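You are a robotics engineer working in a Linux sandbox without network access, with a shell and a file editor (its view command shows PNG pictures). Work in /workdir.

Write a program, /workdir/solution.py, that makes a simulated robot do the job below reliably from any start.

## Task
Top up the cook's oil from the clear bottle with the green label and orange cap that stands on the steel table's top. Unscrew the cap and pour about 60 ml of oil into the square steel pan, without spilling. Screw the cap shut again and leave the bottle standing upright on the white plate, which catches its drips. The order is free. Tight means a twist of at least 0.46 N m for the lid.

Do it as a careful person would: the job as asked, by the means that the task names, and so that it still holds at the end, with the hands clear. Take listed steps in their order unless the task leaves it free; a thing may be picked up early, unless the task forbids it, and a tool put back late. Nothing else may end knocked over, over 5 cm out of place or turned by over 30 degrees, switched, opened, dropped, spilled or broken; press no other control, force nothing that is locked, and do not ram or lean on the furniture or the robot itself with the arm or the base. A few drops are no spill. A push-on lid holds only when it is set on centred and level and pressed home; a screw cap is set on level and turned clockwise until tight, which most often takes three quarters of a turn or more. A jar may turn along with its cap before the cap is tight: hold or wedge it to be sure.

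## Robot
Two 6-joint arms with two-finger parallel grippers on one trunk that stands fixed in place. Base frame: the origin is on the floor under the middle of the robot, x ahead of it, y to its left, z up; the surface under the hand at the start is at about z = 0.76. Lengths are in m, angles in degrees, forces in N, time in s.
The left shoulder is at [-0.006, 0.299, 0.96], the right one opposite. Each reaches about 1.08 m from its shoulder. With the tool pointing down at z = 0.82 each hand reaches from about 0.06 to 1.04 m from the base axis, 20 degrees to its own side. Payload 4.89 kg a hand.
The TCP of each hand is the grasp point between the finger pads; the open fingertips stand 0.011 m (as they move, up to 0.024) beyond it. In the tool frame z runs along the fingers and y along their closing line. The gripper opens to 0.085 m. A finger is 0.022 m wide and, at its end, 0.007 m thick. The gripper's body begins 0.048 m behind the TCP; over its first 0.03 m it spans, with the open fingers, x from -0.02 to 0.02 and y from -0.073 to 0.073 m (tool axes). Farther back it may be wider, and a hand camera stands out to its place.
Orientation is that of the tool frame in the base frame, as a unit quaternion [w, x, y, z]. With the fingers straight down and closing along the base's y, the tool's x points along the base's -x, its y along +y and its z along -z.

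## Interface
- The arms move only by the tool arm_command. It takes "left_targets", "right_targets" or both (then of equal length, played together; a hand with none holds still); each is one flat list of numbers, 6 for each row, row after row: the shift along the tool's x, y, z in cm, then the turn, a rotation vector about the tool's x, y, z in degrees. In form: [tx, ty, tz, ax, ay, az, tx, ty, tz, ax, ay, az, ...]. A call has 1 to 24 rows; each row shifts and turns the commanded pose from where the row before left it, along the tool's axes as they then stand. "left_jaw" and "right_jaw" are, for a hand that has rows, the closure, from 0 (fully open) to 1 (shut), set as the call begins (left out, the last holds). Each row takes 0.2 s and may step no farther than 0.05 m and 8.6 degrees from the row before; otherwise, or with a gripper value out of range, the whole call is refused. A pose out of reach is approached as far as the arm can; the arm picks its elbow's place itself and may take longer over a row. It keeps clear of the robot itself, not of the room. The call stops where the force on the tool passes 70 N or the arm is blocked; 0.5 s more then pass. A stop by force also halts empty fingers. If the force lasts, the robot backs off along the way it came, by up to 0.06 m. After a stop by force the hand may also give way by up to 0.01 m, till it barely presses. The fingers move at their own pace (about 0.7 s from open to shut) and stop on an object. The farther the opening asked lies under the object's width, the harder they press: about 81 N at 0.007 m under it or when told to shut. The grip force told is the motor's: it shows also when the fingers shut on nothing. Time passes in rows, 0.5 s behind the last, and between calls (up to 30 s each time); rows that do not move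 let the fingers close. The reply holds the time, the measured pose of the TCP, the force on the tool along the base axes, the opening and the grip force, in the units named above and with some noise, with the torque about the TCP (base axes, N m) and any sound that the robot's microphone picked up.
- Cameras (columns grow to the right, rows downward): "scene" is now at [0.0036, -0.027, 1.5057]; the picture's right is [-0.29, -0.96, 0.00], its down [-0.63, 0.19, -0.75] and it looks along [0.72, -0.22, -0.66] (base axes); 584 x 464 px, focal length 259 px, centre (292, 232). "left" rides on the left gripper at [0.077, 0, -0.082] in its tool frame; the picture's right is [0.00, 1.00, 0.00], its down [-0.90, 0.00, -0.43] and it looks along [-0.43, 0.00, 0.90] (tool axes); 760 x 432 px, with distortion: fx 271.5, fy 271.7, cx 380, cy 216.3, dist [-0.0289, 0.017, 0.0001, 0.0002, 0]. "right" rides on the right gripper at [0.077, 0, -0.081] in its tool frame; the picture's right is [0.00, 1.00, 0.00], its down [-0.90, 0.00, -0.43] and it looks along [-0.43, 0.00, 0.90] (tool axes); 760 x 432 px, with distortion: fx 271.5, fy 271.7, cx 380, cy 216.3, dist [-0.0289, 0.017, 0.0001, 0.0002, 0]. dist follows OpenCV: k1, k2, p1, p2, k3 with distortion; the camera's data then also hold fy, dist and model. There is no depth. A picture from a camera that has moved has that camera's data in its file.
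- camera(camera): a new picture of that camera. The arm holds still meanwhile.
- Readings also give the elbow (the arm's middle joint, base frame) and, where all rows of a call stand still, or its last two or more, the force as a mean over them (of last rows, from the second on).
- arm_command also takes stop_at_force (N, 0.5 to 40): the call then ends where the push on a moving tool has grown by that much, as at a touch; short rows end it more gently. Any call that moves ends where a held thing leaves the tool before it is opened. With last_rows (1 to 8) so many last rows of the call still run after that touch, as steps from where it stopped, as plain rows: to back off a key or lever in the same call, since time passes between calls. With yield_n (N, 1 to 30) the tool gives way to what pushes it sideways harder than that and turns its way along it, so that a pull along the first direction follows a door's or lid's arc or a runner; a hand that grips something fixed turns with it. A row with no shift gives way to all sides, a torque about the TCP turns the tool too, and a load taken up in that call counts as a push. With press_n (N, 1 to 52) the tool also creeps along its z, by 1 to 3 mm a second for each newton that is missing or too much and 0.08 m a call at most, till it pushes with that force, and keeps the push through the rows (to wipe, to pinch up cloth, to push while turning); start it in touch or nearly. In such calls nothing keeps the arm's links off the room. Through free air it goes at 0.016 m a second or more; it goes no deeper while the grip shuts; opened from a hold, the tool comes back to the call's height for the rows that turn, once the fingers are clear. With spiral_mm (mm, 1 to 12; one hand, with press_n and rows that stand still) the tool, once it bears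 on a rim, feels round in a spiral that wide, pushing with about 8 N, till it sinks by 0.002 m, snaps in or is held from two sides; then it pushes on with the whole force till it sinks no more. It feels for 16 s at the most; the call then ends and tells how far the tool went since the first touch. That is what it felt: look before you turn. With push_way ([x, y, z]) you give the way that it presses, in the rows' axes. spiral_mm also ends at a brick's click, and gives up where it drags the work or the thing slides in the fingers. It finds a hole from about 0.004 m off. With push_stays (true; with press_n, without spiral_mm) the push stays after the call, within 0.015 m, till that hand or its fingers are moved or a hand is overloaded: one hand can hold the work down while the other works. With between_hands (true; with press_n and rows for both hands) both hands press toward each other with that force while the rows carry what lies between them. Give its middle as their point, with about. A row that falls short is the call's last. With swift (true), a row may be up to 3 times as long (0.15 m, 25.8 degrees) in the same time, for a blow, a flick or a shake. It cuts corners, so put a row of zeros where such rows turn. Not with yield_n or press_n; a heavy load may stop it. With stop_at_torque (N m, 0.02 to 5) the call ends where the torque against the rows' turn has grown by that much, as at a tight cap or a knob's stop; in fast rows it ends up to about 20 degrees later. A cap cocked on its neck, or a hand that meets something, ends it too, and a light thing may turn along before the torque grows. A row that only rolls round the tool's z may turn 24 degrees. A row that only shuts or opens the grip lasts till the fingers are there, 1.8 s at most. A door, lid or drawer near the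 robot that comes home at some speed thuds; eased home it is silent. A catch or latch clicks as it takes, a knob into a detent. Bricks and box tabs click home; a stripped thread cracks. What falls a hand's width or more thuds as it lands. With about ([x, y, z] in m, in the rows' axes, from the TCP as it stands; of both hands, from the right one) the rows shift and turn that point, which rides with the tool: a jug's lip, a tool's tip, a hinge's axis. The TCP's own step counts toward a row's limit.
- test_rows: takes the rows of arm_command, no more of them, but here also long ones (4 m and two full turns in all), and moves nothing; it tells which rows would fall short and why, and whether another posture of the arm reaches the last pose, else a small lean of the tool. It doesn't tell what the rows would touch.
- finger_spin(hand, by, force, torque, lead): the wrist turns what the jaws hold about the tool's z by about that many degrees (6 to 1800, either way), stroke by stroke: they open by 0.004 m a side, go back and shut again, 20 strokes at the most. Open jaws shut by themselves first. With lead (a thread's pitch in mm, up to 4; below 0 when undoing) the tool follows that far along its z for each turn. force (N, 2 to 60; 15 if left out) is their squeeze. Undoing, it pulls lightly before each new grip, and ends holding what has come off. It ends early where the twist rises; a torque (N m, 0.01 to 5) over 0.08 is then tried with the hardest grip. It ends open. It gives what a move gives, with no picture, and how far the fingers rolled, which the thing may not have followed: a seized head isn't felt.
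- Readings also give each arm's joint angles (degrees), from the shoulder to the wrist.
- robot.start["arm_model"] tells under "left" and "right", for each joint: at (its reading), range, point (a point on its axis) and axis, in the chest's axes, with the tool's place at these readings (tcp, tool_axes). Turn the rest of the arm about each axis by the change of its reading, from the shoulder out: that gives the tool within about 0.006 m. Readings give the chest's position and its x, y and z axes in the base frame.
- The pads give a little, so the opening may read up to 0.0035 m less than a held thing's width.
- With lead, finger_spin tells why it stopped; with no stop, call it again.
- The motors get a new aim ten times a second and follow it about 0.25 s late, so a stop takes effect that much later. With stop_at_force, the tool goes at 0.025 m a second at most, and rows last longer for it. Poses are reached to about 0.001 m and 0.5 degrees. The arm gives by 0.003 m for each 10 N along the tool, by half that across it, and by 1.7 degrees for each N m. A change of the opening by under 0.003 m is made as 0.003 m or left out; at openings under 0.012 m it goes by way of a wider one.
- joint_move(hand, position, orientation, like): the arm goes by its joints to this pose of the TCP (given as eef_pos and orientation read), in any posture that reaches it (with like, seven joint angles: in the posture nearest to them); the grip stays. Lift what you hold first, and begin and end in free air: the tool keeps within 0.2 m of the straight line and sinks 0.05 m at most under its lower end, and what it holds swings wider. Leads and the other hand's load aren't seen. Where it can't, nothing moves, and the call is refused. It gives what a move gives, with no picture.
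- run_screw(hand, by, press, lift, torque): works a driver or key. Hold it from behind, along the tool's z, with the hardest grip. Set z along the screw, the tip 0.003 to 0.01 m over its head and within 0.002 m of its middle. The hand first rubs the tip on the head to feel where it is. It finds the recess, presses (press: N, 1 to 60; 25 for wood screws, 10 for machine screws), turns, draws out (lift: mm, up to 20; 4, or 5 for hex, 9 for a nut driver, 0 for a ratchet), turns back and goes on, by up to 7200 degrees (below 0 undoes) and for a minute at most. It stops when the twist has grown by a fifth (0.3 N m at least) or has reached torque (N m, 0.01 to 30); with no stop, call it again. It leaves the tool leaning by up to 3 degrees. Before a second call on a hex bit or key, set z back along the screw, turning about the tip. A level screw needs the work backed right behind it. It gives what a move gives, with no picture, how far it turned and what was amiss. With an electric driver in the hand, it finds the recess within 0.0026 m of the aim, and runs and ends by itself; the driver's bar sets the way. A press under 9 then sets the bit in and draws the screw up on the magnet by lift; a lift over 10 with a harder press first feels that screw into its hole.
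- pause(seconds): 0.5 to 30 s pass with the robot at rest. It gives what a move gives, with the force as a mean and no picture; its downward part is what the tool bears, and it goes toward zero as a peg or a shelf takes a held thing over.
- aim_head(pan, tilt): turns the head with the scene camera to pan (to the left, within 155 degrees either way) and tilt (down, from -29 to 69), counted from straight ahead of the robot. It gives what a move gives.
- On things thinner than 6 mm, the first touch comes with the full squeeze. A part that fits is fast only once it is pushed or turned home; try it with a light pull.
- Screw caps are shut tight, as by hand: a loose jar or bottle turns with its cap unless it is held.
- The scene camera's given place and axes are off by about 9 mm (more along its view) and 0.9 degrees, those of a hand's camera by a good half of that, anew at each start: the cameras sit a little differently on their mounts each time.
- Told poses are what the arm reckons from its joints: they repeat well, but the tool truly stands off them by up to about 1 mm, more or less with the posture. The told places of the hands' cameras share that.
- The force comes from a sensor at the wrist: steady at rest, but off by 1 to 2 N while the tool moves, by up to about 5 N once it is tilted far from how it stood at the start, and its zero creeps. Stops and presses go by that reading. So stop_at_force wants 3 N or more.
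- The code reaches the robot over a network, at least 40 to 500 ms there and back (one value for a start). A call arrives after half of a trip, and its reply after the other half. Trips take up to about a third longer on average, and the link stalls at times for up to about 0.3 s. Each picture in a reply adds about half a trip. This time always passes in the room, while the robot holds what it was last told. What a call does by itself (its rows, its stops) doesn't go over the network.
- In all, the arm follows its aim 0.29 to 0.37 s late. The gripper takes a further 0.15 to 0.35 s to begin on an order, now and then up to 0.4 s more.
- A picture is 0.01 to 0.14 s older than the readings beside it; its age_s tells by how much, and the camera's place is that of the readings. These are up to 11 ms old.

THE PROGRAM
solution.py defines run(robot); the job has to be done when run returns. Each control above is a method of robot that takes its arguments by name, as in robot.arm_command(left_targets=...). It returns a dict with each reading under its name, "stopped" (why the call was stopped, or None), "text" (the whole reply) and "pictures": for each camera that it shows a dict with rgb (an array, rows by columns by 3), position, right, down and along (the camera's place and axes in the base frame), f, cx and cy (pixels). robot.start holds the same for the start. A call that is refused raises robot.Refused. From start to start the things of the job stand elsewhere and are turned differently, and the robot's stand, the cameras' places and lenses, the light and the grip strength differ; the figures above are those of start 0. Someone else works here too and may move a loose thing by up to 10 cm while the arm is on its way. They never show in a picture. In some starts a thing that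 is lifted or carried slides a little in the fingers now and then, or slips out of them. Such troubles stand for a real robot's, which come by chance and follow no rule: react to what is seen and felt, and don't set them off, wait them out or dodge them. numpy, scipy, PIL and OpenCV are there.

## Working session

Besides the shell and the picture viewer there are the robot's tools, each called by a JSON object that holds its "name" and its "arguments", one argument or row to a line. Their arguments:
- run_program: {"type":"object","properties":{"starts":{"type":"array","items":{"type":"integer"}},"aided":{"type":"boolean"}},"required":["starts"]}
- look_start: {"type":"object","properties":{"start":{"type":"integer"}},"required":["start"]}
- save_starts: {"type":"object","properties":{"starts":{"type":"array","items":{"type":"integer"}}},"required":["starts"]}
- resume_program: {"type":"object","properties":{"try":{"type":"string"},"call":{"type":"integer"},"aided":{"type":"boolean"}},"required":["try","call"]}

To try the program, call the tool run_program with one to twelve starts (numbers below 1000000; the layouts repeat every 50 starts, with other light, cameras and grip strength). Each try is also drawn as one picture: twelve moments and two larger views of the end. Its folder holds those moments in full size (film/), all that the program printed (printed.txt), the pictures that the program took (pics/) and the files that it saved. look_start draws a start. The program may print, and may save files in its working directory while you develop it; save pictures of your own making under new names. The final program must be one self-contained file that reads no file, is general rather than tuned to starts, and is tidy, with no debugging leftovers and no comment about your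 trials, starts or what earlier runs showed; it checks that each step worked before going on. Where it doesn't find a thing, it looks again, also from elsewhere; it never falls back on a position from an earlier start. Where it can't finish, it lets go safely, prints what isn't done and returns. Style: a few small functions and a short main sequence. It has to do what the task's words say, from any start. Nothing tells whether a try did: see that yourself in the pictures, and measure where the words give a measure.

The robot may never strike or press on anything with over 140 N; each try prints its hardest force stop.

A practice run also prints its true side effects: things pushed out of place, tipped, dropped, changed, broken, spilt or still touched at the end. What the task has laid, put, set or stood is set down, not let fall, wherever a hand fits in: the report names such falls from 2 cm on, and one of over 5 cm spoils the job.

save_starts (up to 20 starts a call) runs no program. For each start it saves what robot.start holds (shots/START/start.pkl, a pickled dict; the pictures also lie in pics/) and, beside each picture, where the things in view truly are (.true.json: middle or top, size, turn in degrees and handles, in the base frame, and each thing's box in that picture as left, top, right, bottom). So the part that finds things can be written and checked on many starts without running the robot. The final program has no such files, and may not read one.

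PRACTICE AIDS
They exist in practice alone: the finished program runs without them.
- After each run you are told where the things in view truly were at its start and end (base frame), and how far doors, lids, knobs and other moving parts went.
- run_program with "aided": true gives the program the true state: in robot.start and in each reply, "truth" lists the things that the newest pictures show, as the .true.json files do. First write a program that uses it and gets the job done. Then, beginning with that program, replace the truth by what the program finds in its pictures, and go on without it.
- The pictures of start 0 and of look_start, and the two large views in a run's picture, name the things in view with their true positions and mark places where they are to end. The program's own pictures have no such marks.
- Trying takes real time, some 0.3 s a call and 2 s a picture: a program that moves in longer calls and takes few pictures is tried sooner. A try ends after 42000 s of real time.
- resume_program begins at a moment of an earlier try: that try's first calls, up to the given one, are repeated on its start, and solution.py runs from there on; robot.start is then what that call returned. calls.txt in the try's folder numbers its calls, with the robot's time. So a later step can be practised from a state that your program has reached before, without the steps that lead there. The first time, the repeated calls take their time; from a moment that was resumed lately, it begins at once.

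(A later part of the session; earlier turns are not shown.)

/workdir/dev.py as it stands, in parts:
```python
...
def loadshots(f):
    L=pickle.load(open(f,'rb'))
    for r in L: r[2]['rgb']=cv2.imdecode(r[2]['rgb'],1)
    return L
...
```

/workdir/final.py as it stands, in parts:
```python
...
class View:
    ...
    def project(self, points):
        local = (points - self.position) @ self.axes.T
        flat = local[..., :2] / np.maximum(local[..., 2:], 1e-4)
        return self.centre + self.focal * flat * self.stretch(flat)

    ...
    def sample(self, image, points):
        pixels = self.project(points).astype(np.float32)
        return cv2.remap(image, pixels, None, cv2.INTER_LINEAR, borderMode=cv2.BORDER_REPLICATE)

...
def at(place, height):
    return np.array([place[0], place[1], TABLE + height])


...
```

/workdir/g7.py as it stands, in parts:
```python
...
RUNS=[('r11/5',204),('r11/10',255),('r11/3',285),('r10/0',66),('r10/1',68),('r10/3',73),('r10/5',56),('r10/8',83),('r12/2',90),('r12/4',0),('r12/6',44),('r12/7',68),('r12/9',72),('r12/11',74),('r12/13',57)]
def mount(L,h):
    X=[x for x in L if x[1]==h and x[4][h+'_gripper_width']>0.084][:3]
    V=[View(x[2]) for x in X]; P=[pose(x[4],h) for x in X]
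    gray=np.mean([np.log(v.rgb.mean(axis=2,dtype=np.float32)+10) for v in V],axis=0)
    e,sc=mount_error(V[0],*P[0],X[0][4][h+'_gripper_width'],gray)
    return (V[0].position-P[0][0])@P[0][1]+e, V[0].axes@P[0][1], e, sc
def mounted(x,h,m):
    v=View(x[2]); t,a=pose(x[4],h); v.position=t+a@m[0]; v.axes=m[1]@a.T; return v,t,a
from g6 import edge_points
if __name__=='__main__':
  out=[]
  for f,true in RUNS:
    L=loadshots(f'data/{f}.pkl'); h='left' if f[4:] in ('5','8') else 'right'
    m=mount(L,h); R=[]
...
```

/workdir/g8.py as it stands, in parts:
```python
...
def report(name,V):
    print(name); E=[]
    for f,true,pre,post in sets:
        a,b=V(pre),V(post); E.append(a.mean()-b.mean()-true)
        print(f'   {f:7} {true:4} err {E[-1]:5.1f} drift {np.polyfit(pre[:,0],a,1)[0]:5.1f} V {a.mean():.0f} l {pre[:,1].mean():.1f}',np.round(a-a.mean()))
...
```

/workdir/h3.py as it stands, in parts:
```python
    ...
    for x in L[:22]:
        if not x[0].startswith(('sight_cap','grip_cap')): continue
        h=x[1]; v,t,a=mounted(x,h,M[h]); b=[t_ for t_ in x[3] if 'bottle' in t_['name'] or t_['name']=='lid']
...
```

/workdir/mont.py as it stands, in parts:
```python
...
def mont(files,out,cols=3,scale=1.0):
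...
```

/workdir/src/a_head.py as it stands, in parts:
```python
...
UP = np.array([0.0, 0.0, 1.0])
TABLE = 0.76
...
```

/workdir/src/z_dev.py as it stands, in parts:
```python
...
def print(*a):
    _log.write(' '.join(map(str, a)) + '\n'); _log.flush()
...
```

View /workdir/v/m.png

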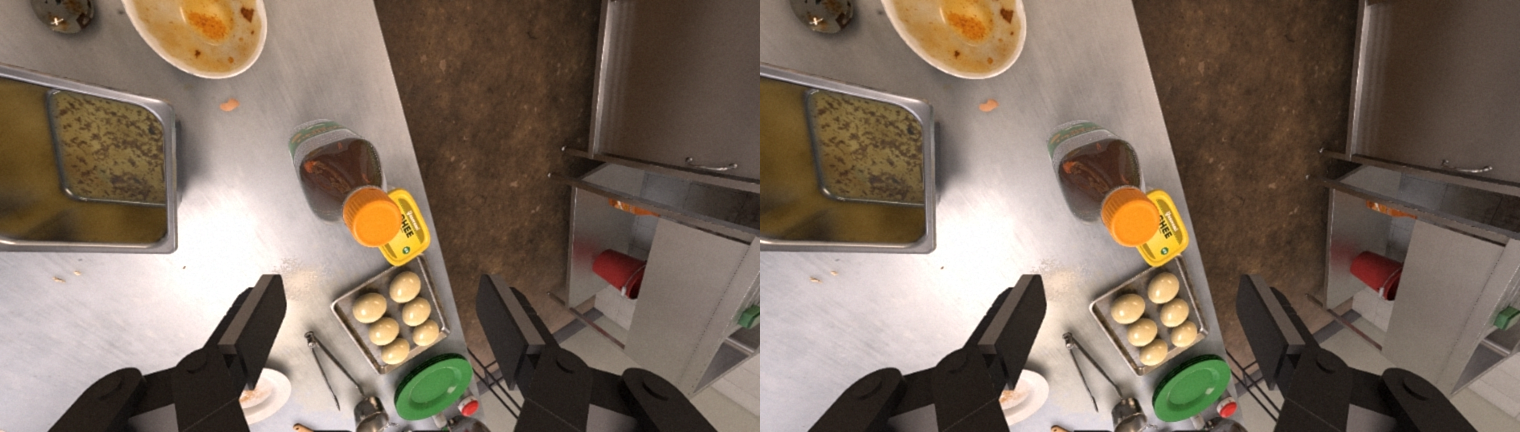

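```bash
cd /workdir; for f in data/r1[012]/*.txt; do grep -o "('bottle', \[[^]]*\]" $f | head -6 | uniq | wc -l; done | tr '\n' ' '; cat > h4.py <<'E'
from g7 import *
import builtins; P=builtins.print
CAP_TOP=0.276
def fit_edges(view, image, points, ways, freedoms, reach):
    shift, step = np.zeros(3), reach / 10
    for count in (10, 5, 4):
        shifts = shift + step * np.array(list(itertools.product(range(-count, count + 1), repeat=len(freedoms)))) @ freedoms
        smooth = cv2.GaussianBlur(image, (0, 0), 0.5 + 1000 * step)
        high, low = (view.sample(smooth, points + shifts[:, None] + side * (0.0004 + step / 2) * ways) for side in (1, -1))
        score = np.tanh(high - low).mean(axis=1)
        shift, step = shifts[score.argmax()], step / 3.3
    return shift, score.max()
def fit_cap(view, place, R=0.018):
    red, green, blue = cv2.split(view.rgb.astype(np.float32))
    orange = np.minimum(red - green, 1.5*(green - blue)) / (red + 40) * 8
    for reach in (0.02, 0.004):
        away = place - view.position[:2]
        spread = np.pi - np.arccos(R / np.linalg.norm(away))
        angles = np.arctan2(*away[::-1]) + np.linspace(-spread, spread, 21)
        out = np.column_stack([np.cos(angles), np.sin(angles), 0 * angles])
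        sides = np.repeat(out[[0, -1]], 8, axis=0)
        rim = out if view.position[2] > TABLE + CAP_TOP else -out
        points = at(place, CAP_TOP) + np.vstack([R * rim, R * sides - np.tile(np.linspace(0.003, 0.016, 8), 2)[:, None] * UP])
        ways = -np.vstack([(rim + UP) / 1.414, sides])
        shift, score = fit_edges(view, orange, points, ways, np.eye(3)[:2], reach)
        place = place + shift[:2]
    return place, score
if __name__=='__main__':
  A={}; ims=[]; rng=np.random.default_rng(0)
  for f,_ in RUNS[3:]+[('r12/12',0)]:
    L=loadshots(f'data/{f}.pkl'); M={h:mount(L,h) for h in ('left','right')}; s=''
    for x in L[:22]:
        if not x[0].startswith(('sight_cap','grip_cap')): continue
        h=x[1]; v,t,a=mounted(x,h,M[h]); b=[t_ for t_ in x[3] if 'bottle' in t_['name'] or t_['name']=='lid']
        if not b: continue
        c=np.array(b[-1]['centre'][:2]); got,sc=fit_cap(v,c+rng.normal(0,0.005,2)); pitch=round(np.degrees(np.arcsin(-a[2,2])),-1)
        e=(got-c)*1000; d=c-v.position[:2]; d/=np.linalg.norm(d)
        e=np.array([e@d,e@[-d[1],d[0]]])
        s+=f' {x[0][0]}{pitch:.0f}[{e[0]:.1f},{e[1]:.1f}]{sc:.1f}'; A.setdefault((x[0][0],float(pitch)),[]).append(e)
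        if x[0][0]=='s' and f in ('r10/1','r12/6','r10/5','r12/12'):
            p=v.project(at(c,0.267)).astype(int); o=cv2.resize(bgr(v.rgb)[p[1]-55:p[1]+55,p[0]-55:p[0]+55],None,fx=3,fy=3,interpolation=cv2.INTER_CUBIC)
            for z in (0.276,0.258):
                an=np.linspace(0,6.283,40); q=v.project(at(c,z)+0.018*np.c_[np.cos(an),np.sin(an),0*an])-p+55
                cv2.polylines(o,[(q*3+1).astype(np.int32)],True,(255,0,0),1)
            ims.append(o)
    P(f,s)
  for k,v in sorted(A.items()): P(k,len(v),np.mean(v,0),np.std(v,0))
  mont(ims[:15],'v/m.png',5,1)
E
python3 h4.py
```

```text
1 1 1 1 1 1 1 1 1 1 1 1 1 1 1 1 1 r10/0  g70[-0.8,0.1]0.5 s70[0.3,-0.0]0.5 s70[-1.1,0.0]0.7 s70[-0.6,-0.2]0.6 g90[-1.2,0.7]0.6 s90[-1.2,0.3]0.7 s90[-0.1,1.0]0.6 s90[0.0,-0.1]0.7
r10/1  g30[1.3,-3.1]0.4 s30[-4.0,-2.1]0.6 g20[3.0,-2.9]0.5 g30[2.4,-2.6]0.4 s30[-3.9,-2.1]0.6 g90[-0.5,-0.3]0.6 s90[-1.2,-0.4]0.6 s90[-1.0,0.8]0.6 s90[-0.7,0.4]0.5
r10/3  g60[1.6,-2.6]0.3 s50[2.6,-1.2]0.5 g90[-1.2,-1.5]0.6 s90[-0.7,-1.2]0.7 s90[-0.6,-1.3]0.7 s90[0.0,-0.6]0.8
r10/5  g90[0.6,-0.5]0.7 s90[0.3,-0.6]0.7 s90[1.4,-0.2]0.5 s90[0.7,0.1]0.6 g90[0.9,-0.2]0.7 s90[0.9,-0.0]0.7 s90[2.2,-0.8]0.6 s90[0.7,-0.0]0.8
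r10/8  g90[-0.8,0.5]0.6 s90[-1.0,0.3]0.7 s90[0.4,0.3]0.6 s90[0.2,0.6]0.7 g90[0.1,0.8]0.7 s90[-0.5,-0.2]0.8 s90[-0.9,0.5]0.7 s90[0.6,1.2]0.8
r12/2  g50[3.5,-1.5]0.3 s50[2.3,-1.1]0.4 g90[0.2,0.4]0.6 s90[-0.2,-0.2]0.6 s90[-0.2,0.6]0.6 s90[0.3,0.3]0.6
r12/4  g70[0.7,-1.3]0.3 s70[0.4,0.6]0.4 s70[-1.1,-0.3]0.5 s70[-0.6,-0.7]0.6 g90[-0.0,-0.5]0.7 s90[0.1,-0.5]0.7 s90[-0.9,0.4]0.7 s90[0.4,0.1]0.7
r12/6  g40[2.8,1.1]0.2 s40[3.3,-0.2]0.4 g90[-0.0,-1.1]0.5 s90[0.3,-1.6]0.6 s90[-0.6,-0.7]0.6 s90[0.4,-0.7]0.6
r12/7  g60[-1.1,1.9]0.4 s50[-0.1,-0.1]0.4 g90[-1.3,-0.7]0.7 s90[-1.7,-0.5]0.7 s90[-1.0,-0.1]0.8 s90[-0.9,-0.7]0.7
r12/9  g70[2.5,-2.9]0.3 s70[1.7,-2.0]0.3 s70[0.2,-1.4]0.5 s70[0.2,-1.2]0.6 g90[1.4,-2.1]0.5 s90[0.4,-1.7]0.6 s90[-0.7,-1.8]0.6 s90[0.7,0.0]0.6
r12/11  g70[-2.3,-0.4]0.5 s70[-0.5,-0.5]0.5 s70[-2.1,-0.2]0.7 s70[-1.0,-0.2]0.5 g90[-0.5,-0.1]0.5 s90[-0.4,-0.4]0.6 s90[-1.2,-0.6]0.6 s90[-0.2,0.5]0.7
r12/13  g70[4.2,1.0]0.2 s70[3.4,0.8]0.3 s70[1.1,0.5]0.4 s70[1.0,0.1]0.5 g90[0.7,-0.0]0.5 s90[0.7,-0.6]0.5 s90[-0.1,0.5]0.6 s90[2.6,1.2]0.6
r12/12  g70[2.8,-0.8]0.2 s70[2.6,0.7]0.3 s70[0.7,0.1]0.4 s70[0.2,-0.7]0.5 g70[3.3,0.5]0.2 s70[2.1,-0.1]0.3 s70[0.3,0.4]0.4 s70[-0.3,-0.6]0.6
('g', 20.0) 1 [ 2.9897 -2.8629] [0. 0.]
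('g', 30.0) 2 [ 1.8502 -2.865 ] [0.5232 0.2724]
('g', 40.0) 1 [2.8035 1.1032] [0. 0.]
('g', 50.0) 1 [ 3.4983 -1.452 ] [0. 0.]
('g', 60.0) 2 [ 0.2329 -0.3894] [1.349  2.2494]
('g', 70.0) 7 [ 1.4935 -0.5548] [2.1778 1.1877]
('g', 90.0) 14 [-0.1186 -0.3292] [0.7949 0.7849]
('s', 30.0) 2 [-3.9408 -2.1099] [0.0907 0.0316]
('s', 40.0) 1 [ 3.3353 -0.1898] [0. 0.]
('s', 50.0) 3 [ 1.6297 -0.77  ] [1.2109 0.4896]
('s', 70.0) 21 [ 0.3335 -0.2402] [1.3091 0.6924]
('s', 90.0) 42 [-0.0566 -0.1525] [0.8795 0.728 ]
```

View /workdir/v/m.png

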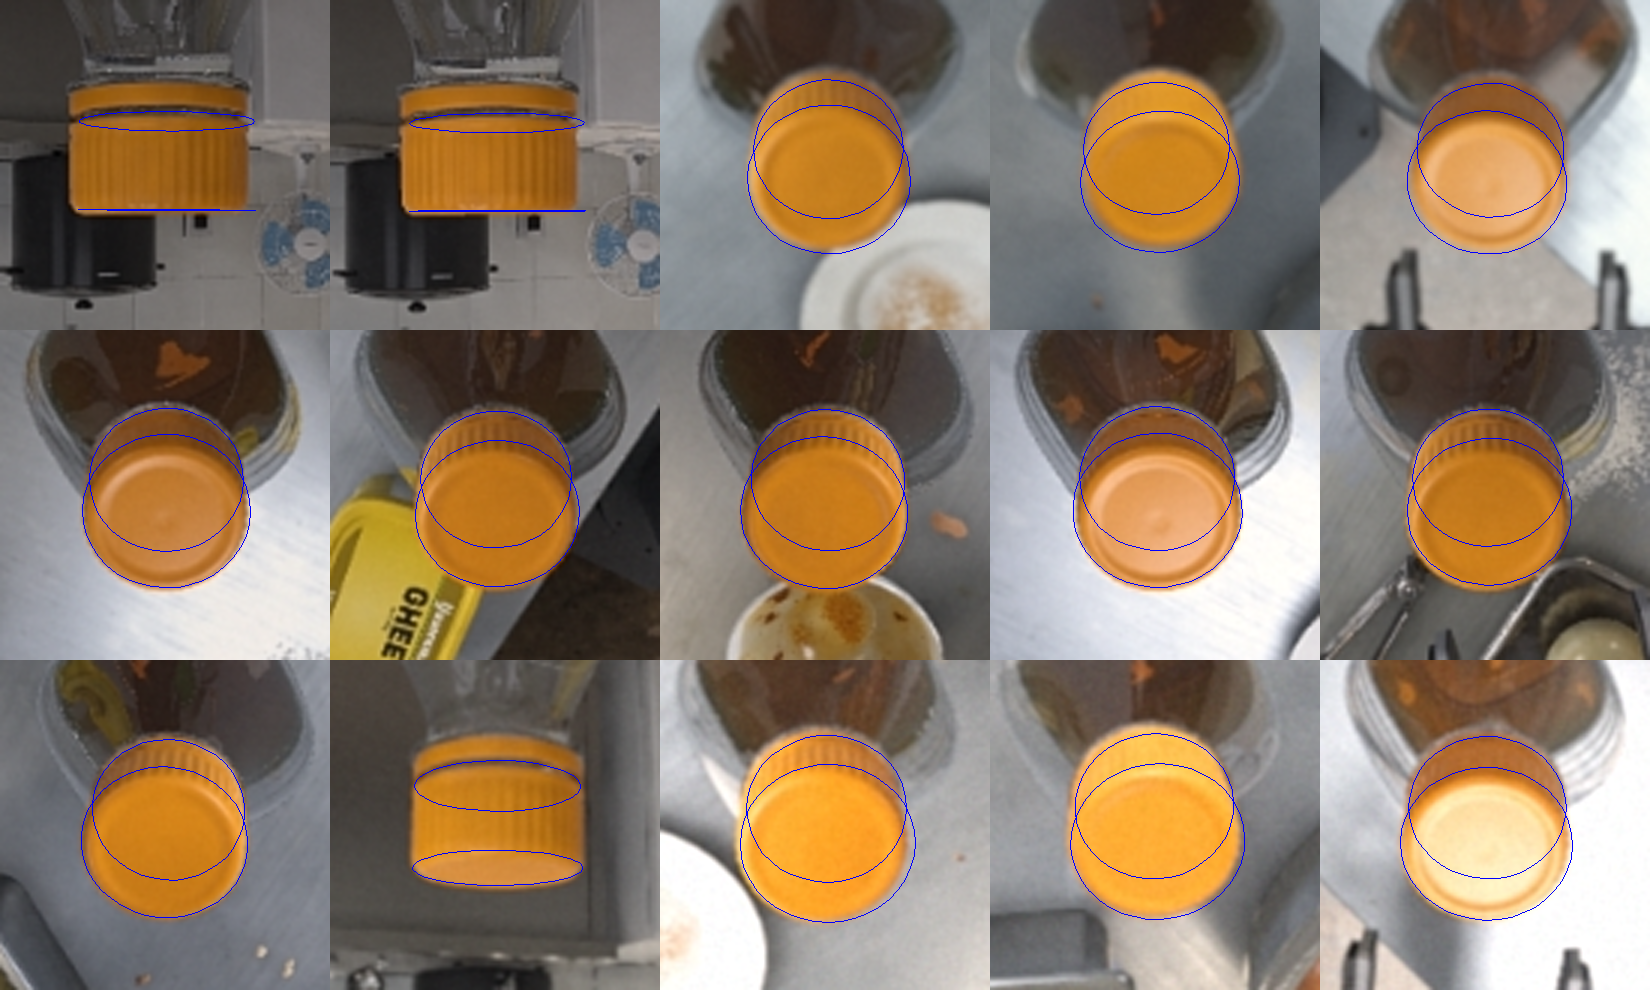

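```bash
cd /workdir; cat >> g8.py <<'E'
def cyl(c):
    def V(A):
        d=np.clip((A[:,1,None]/1000-(np.linspace(-.125,.125,50)+c[1])*np.cos(np.radians(A[:,0,None])))/c[0],-1,1)
        return 0.25*c[0]**2*1e6*np.mean(np.arccos(-d)+d*np.sqrt(1-d*d),axis=1)
    return V
def res2(c):
    V=cyl(c); return np.concatenate([np.r_[(V(pre).mean()-V(post).mean()-true)*min(1,80/true)*(1.5 if len(post)>1 else 1),V(pre)-V(pre).mean()] for f,true,pre,post in sets])
c=least_squares(res2,[0.041,0],x_scale=0.001).x; print(c); report('fit',cyl([0.0425,-0.005]))
on={'r12/13':78.6,'r10/0':80.3,'r10/8':80.5,'r10/1':80.8,'r11/10':80.9,'r11/5':81.2,'r12/2':81.5,'r10/5':81.7,'r12/7':82.2,'r12/9':82.5,'r12/11':85.1,'r11/3':84.4}
X=np.array([(cyl([0.0425,-0.005])(pre).mean(),on[f]) for f,_,pre,_ in sets]); p=np.polyfit(*X.T,1); print(p,1/p[0],X[:,1]-np.polyval(p,X[:,0]))
E
python3 g8.py | tail -16
```

```text
[ 0.04201906 -0.00563907]
fit
   r11/5    204 err  12.6 drift   1.7 V 967 l 12.2 [-0. -3.  3.]
   r11/10   255 err  17.9 drift   0.6 V 986 l 13.2 [-0.  0.]
   r11/3    285 err  10.9 drift  -2.6 V 802 l 3.9 [ 2. -1.  1. -1.]
   r10/0     66 err  -0.6 drift   0.9 V 1028 l 16.0 [-2. -0. -1.  4.]
   r10/1     68 err  -0.4 drift  -0.7 V 994 l 13.7 [ 0.  2. -2. -0.]
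   r10/5     56 err  -3.6 drift   2.1 V 957 l 11.6 [-5.  0.  6. -2.]
   r10/8     83 err  -0.3 drift   0.6 V 1010 l 14.9 [-3.  1.  1.  3. -2.]
   r12/2     90 err   1.7 drift   0.7 V 956 l 11.8 [-1. -1. -1.  4. -1.  1.]
   r12/7     68 err  -0.3 drift   1.6 V 939 l 10.8 [-9. -3. -1.  7.  2.  7. -3.]
   r12/9     72 err   1.7 drift   0.0 V 903 l 8.9 [ 0.  3. -3. -2. -1.  3. -0.]
   r12/11    74 err   0.5 drift  -0.1 V 825 l 4.9 [-0. -0. -1.  2.  0.  4. -5.]
   r12/13    57 err   2.0 drift  -1.8 V 1081 l 19.3 [ 1. -1.]
[-2.18728687e-02  1.02509728e+02] -45.71874005486033 [-0.15341302 -0.03937186 -0.55835285  0.2692982   0.02302581  0.11502818
  0.07326649 -0.09057818  0.22362406 -0.24945561  0.64354921 -0.25662043]
```

```bash
cd /workdir; ls; cat build.sh; wc -l src/*.py; cat src/a_head.py src/b_see.py
```

```text
__pycache__
build.sh
crop.py
data
dev.py
e1.py
e2.py
e3.py
e4.py
e5.py
e6.py
final.py
flowfit.py
g1.py
g2.py
g3.py
g4.py
g5.py
g6.py
g7.py
g8.py
h1.py
h2.py
h3.py
h4.py
kin.py
lib0.py
mont.py
old
pics
runs
shots
solution.py
src
start0
t1.py
t10.py
t11.py
t12.py
t13.py
t2.py
t3.py
t4.py
t5.py
t6.py
t7.py
t8.py
t9.py
tab.py
v
x_flow.py
x_table.py
#!/bin/bash
cd /workdir; cat src/[a-f]_*.py > final.py
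if [ "$1" = final ]; then cp final.py solution.py; else cat final.py src/z_dev.py $2 > solution.py; fi
python3 -m py_compile solution.py
   27 src/a_head.py
  232 src/b_see.py
  137 src/c_arm.py
  237 src/d_job.py
  160 src/e_pour.py
   28 src/f_main.py
   53 src/z_dev.py
  874 total
"""Top up the pan with oil from the bottle, cap it again and stand it on the plate."""
import cv2
import numpy as np
from scipy.optimize import least_squares
from scipy.spatial.transform import Rotation

UP = np.array([0.0, 0.0, 1.0])
TABLE = 0.76

# Sizes of the things, in m; the bottle's heights count from its foot.
MOUTH, MOUTH_RADIUS = 0.273, 0.011
CAP_MIDDLE, CAP_RADIUS, CAP_HEIGHT = 0.263, 0.018, 0.026
RING_HEIGHT, RING_RADIUS = 0.2535, 0.0165       # the orange ring that stays on the neck
HALF_WIDTH, SQUARENESS = 0.038, 3.2             # the body's section is a superellipse
LABEL_FOOT, LABEL_TOP = 0.055, 0.135
PROFILE = ([0, 0.008, 0.02, 0.19, 0.2, 0.24, 0.25, 0.273],              # heights
           [0.028, 0.036, 0.038, 0.038, 0.0355, 0.016, 0.013, 0.012])   # and half widths
PAN_OPENING, PAN_RIM, PAN_RADIUS = (0.146, 0.130), 0.10, 0.11
PLATE_RADIUS, PLATE_RIM, PLATE_FLOOR = 0.084, 0.019, 0.006

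# The map of the table, seen from above.
CELL = 0.004
MAP_X, MAP_Y = np.meshgrid(np.arange(0.08, 1.28, CELL), np.arange(-0.72, 0.72, CELL), indexing="ij")


class Trouble(Exception):
    """A step has failed for good."""


# ---------------------------------------------------------------- seeing

class View:
    """A picture with its camera."""

    def __init__(self, picture):
        self.rgb = np.ascontiguousarray(picture["rgb"])
        self.position = np.array(picture["position"], float)
        self.axes = np.array([picture["right"], picture["down"], picture["along"]], float)
        self.focal = np.array([picture["f"], picture.get("fy", picture["f"])])
        self.centre = np.array([picture["cx"], picture["cy"]]) - 0.5
        self.radial = np.array(picture.get("dist", (0, 0)))[:2]
        self.on_hand = "dist" in picture

    def stretch(self, flat):
        r2 = np.minimum(np.sum(flat ** 2, axis=-1, keepdims=True), 4.0)
        return 1 + self.radial[0] * r2 + self.radial[1] * r2 ** 2

    def project(self, points):
        local = (points - self.position) @ self.axes.T
        flat = local[..., :2] / np.maximum(local[..., 2:], 1e-4)
        return self.centre + self.focal * flat * self.stretch(flat)

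    def rays(self, pixels):
        bent = flat = (np.asarray(pixels, float) - self.centre) / self.focal
        for _ in range(4):
            flat = bent / self.stretch(flat)
        rays = np.concatenate([flat, np.ones_like(flat[..., :1])], axis=-1) @ self.axes
        return rays / np.linalg.norm(rays, axis=-1, keepdims=True)

    def sample(self, image, points):
        pixels = self.project(points).astype(np.float32)
        return cv2.remap(image, pixels, None, cv2.INTER_LINEAR, borderMode=cv2.BORDER_REPLICATE)

    def from_above(self, height):
        """The picture laid onto the map at that height over the table, and where it reaches."""
        points = np.dstack([MAP_X, MAP_Y, np.full_like(MAP_X, TABLE + height)])
        pixels = self.project(points)
        seen = np.all((pixels > 1) & (pixels < np.array(self.rgb.shape[1::-1]) - 2), axis=-1)
        if self.on_hand:    # its own fingers hide the lower middle
            across, down = np.moveaxis(pixels - self.centre, -1, 0)
            seen &= down < 32 + 0.45 * np.maximum(np.abs(across) - 150, 0)
        return self.sample(self.rgb.astype(np.float32), points), seen


def cap_middle(view, blob):
    """Where a cap that fills that blob would be, by its size and its known height; or None."""
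    rays = view.rays(np.argwhere(blob)[:, ::-1])
    angles = (rays @ view.axes[2]) ** 3 / view.focal.prod()
    ray = angles @ rays / np.linalg.norm(angles @ rays)
    area = np.pi * CAP_RADIUS ** 2 * abs(ray[2]) + 2 * CAP_RADIUS * CAP_HEIGHT * np.hypot(*ray[:2])
    by_size = np.sqrt(area / angles.sum())
    size_error = by_size * (0.025 + 0.5 / np.sqrt(len(rays)))
    miss = TABLE + CAP_MIDDLE - view.position[2] - by_size * ray[2]
    spread = (size_error * ray[2]) ** 2 + (0.004 + 0.008 * by_size) ** 2
    if miss ** 2 > 9 * spread:
        return None
    return view.position + ray * (by_size + miss * ray[2] * size_error ** 2 / spread)


def find_caps(view):
    """Places of the orange blobs that have the cap's outline, the likeliest first."""
    hue, saturation, value = cv2.split(cv2.cvtColor(cv2.GaussianBlur(view.rgb, (0, 0), 0.7), cv2.COLOR_RGB2HSV))
    orange = (hue >= 9) & (hue <= 22) & (saturation > 150) & (value > 95)
    glare = (hue >= 7) & (hue <= 22) & (saturation > 55) & (value > 190)
    circle = CAP_RADIUS * rounded_box((2, 2), 1, 0, 24)[0]
    rims = np.vstack([np.column_stack([circle, np.full(24, z)]) for z in (-CAP_HEIGHT / 2, CAP_HEIGHT / 2)])
    found = []
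    for mask in (orange, orange | glare):
        count, labels, stats, _ = cv2.connectedComponentsWithStats(
            cv2.morphologyEx(mask.astype(np.uint8), cv2.MORPH_OPEN, np.ones((3, 3))))
        for blob in (labels == k for k in range(1, count) if 30 < stats[k, cv2.CC_STAT_AREA] < 15000):
            middle = cap_middle(view, blob) if orange[blob].mean() > 0.1 else None
            if middle is not None:
                outline = cv2.convexHull(np.round(view.project(middle + rims) * 16).astype(np.int32))
                ideal = cv2.fillConvexPoly(np.zeros_like(hue), outline, 1, shift=4) > 0
                found.append(((ideal & blob).sum() / (ideal | blob).sum(), middle[:2]))
    return [place for overlap, place in sorted(found, key=lambda f: -f[0]) if overlap > 0.66]


def find_ring(view, near):
    """The place of the orange ring on the open neck, or None."""
    x, y = np.meshgrid(*2 * [np.arange(-160, 161) * 0.0003], indexing="ij")
    points = np.dstack([near[0] + x, near[1] + y, np.full_like(x, TABLE + RING_HEIGHT)])
    red, green, blue = cv2.split(view.sample(view.rgb.astype(np.float32), points))
    orange = np.clip(np.minimum(red - green, 2 * (green - blue)) / 50, 0, 1)
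    off = np.hypot(x, y)[80:-80, 80:-80] - RING_RADIUS
    wanted = (np.abs(off) < 0.0015) / np.sum(np.abs(off) < 0.0015)
    unwanted = (np.abs(off - 0.004) < 0.0015) / np.sum(np.abs(off - 0.004) < 0.0015)
    score = cv2.matchTemplate(orange, (wanted - unwanted).astype(np.float32), cv2.TM_CCORR)
    best = np.unravel_index(score.argmax(), score.shape)
    print("ring", score.max())
    return points[80 + best[0], 80 + best[1], :2] if score.max() > 0.2 else None


def has_label(view, top):
    """Whether the green label shows under that place."""
    hue, saturation, value = cv2.split(cv2.cvtColor(view.rgb, cv2.COLOR_RGB2HSV))
    green = ((hue > 40) & (hue < 95) & (saturation > 70) & (value > 25)).astype(np.float32)
    x, y, z = np.meshgrid(*2 * [np.linspace(-0.035, 0.035, 15)], TABLE + np.linspace(0.04, 0.11, 15))
    return view.sample(green, np.stack([x + top[0], y + top[1], z], axis=-1).reshape(15, -1, 3)).mean() > 0.03


def find_bottle(views):
    """The place at which most views show the cap over the label, or None."""
    caps = [(cap, view) for view in views for cap in find_caps(view)]
    groups = [{view: other for other, view in caps[::-1] if np.linalg.norm(other - cap) < 0.035}
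              for cap, seen_in in caps if has_label(seen_in, cap)]
    best = max(groups, key=len, default={})
    return np.median(list(best.values()), axis=0) if len(best) >= 2 else None


def rounded_box(size, corner, turn, count=120):
    """Points and outward normals round a rectangle with round corners."""
    angles = np.linspace(0, 2 * np.pi, count, endpoint=False)
    circle = np.column_stack([np.cos(angles), np.sin(angles)])
    core = np.array(size) / 2 - corner
    nearest = np.clip(circle * np.linalg.norm(np.array(size) / 2), -core, core)
    normals = circle * np.linalg.norm(np.array(size) / 2) - nearest
    normals /= np.linalg.norm(normals, axis=1, keepdims=True)
    spin = about_up(turn)[:2, :2].T
    return (nearest + corner * normals) @ spin, normals @ spin


def kernel(points, weights):
    """A filter that takes the weighted mean of the map at these offsets."""
    half = int(np.abs(points).max() / CELL) + 4
    image = np.zeros((2 * half + 1, 2 * half + 1), np.float32)
    np.add.at(image, tuple(np.round(points / CELL).astype(int).T + half), weights / len(points))
    return cv2.GaussianBlur(image, (0, 0), 0.8)


def mean_over(image, inner, outer):
    """The mean of the map over a ring round each cell."""
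    reach = np.arange(-int(outer / CELL), int(outer / CELL) + 1) * CELL
    distance = np.hypot(reach, reach[:, None])
    ring = ((distance >= inner) & (distance <= outer)).astype(np.float32)
    return cv2.filter2D(image.astype(np.float32), -1, ring / ring.sum(), borderType=cv2.BORDER_CONSTANT)


def slopes(image, blur=0.6):
    """Relative change of one channel per cell along x and y, as complex numbers."""
    level = cv2.GaussianBlur(np.log(image + 20), (0, 0), blur)
    return np.gradient(level, axis=0) + 1j * np.gradient(level, axis=1)


def match(field, points, wanted):
    """How well a field of directions agrees with the wanted ones round each cell, up to 1."""
    return sum(cv2.filter2D(part(field).astype(np.float32), -1, kernel(points, part(wanted)))
               for part in (np.real, np.imag))


def pan_score(view):
    """A bright square rim round a dark, olive inside."""
    image, seen = view.from_above(PAN_RIM)
    red, green, blue = cv2.split(cv2.GaussianBlur(image, (0, 0), 1) + 5)
    olive = (blue < 0.92 * green) & (red > 0.85 * green) & (red < 1.4 * green) & (green < 135)
    slope = slopes(image[..., 2])
    field = slope / np.hypot(np.abs(slope), 0.06)
    rims = [rounded_box(PAN_OPENING, 0.022, turn) for turn in range(0, 180, 6)]
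    score = np.max([match(field, points, normals @ [1, 1j]) for points, normals in rims], axis=0)
    return score * np.minimum(mean_over(olive, 0, 0.055) / 0.5, 1), mean_over(seen, 0, 0.095) > 0.93


def plate_score(view):
    """A round edge, lighter or darker than the table, with a plain white rim inside it."""
    image, seen = view.from_above(PLATE_RIM)
    white = (image.min(axis=2) > 0.75 * image.max(axis=2)) & (image.min(axis=2) > 110)
    slope = slopes(image.mean(axis=2))
    points, normals = rounded_box(2 * [2 * PLATE_RADIUS], PLATE_RADIUS, 0)
    score = match(slope ** 2 / (np.abs(slope) ** 2 + 0.015 ** 2), points, (normals @ [1, 1j]) ** 2)
    return score * mean_over(white, 0.045, 0.075) ** 2, mean_over(seen, 0, 0.09) > 0.93


def clearance_map(views, bottle):
    """For each cell, how far it is from anything but bare steel; the bottle doesn't count."""
    busy, count = np.zeros_like(MAP_X), np.zeros_like(MAP_X)
    for view in views:
        image, seen = view.from_above(0.0)
        red, green, blue = (slopes(channel, 1.2) for channel in cv2.split(image))
        smooth = cv2.GaussianBlur(image, (0, 0), 1.5)
        edge = (np.abs(green) > 0.035) | (np.abs(red - blue) > 0.02)
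        coloured = (smooth.min(axis=2) < 0.68 * smooth.max(axis=2)) | (smooth.max(axis=2) < 55)
        busy += seen * cv2.dilate((edge | coloured).astype(np.uint8), np.ones((3, 3)))
        count += seen
    free = (busy < 0.6 * count) | (np.hypot(MAP_X - bottle[0], MAP_Y - bottle[1]) < 0.06)
    free = cv2.morphologyEx(free.astype(np.uint8), cv2.MORPH_CLOSE, np.ones((5, 5)))
    return cv2.distanceTransform(free, cv2.DIST_L2, 5) * CELL


def find(scorer, views, near=None):
    """The place that the views together rate best, or None."""
    total, count = np.zeros_like(MAP_X), np.zeros_like(MAP_X)
    for score, seen in map(scorer, views):
        total += seen * (cv2.dilate(score, np.ones((5, 5))) if len(views) > 1 else score)
        count += seen
    score = total / np.maximum(count, min(len(views), 2))
    if near is not None:
        score[np.hypot(MAP_X - near[0], MAP_Y - near[1]) > 0.15] = 0
    best = np.unravel_index(cv2.GaussianBlur(score, (0, 0), 1.0).argmax(), score.shape)
    return np.array([MAP_X[best], MAP_Y[best]]) if score[best] > 0.3 else None


def about_up(degrees):
    return Rotation.from_euler("z", degrees, degrees=True).as_matrix()


def bottle_turn(view, place):
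    """The turn of the bottle's flat sides about the vertical, from the label's lower edge; or None."""
    toward = (view.position[:2] - place) / np.linalg.norm(view.position[:2] - place)
    across, along = np.meshgrid(np.arange(-0.033, 0.0331, 0.001), np.arange(0.08, -0.02, -0.0002), indexing="ij")
    flat = place + along[..., None] * toward + across[..., None] * [-toward[1], toward[0]]
    points = np.dstack([flat, np.full_like(along, TABLE + LABEL_FOOT)])
    red, green, blue = cv2.split(view.sample(view.rgb.astype(np.float32), points))
    greenness = cv2.blur((green - np.maximum(red, 0.75 * blue)) / (green + red + 20), (3, 1))
    hit = greenness > max(0.4 * np.median(greenness.max(axis=1)), 0.03)
    edge = flat[np.arange(len(flat)), hit.argmax(axis=1)][hit.any(axis=1)]
    if len(edge) < 35:
        return None
    hull = cv2.convexHull(1000 * np.vstack([edge, edge - 0.1 * toward]).astype(np.float32))
    edge = edge[[cv2.pointPolygonTest(hull, (1000 * point).tolist(), True) < 1.2 for point in edge]]

    def misses(guess):
        local = (edge - guess[:2]) @ about_up(guess[2])[:2, :2]
        return np.r_[np.linalg.norm(local, SQUARENESS, axis=1) - HALF_WIDTH, 0.15 * (guess[:2] - place)]

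    fits = [least_squares(misses, [*place, turn], loss="cauchy", f_scale=0.001, x_scale=[0.001, 0.001, 2])
            for turn in range(0, 90, 15)]
    best = min(fits, key=lambda fit: fit.cost)
    return best.x[2] if len(edge) > 20 and np.median(np.abs(best.fun)) < 0.001 else None
```

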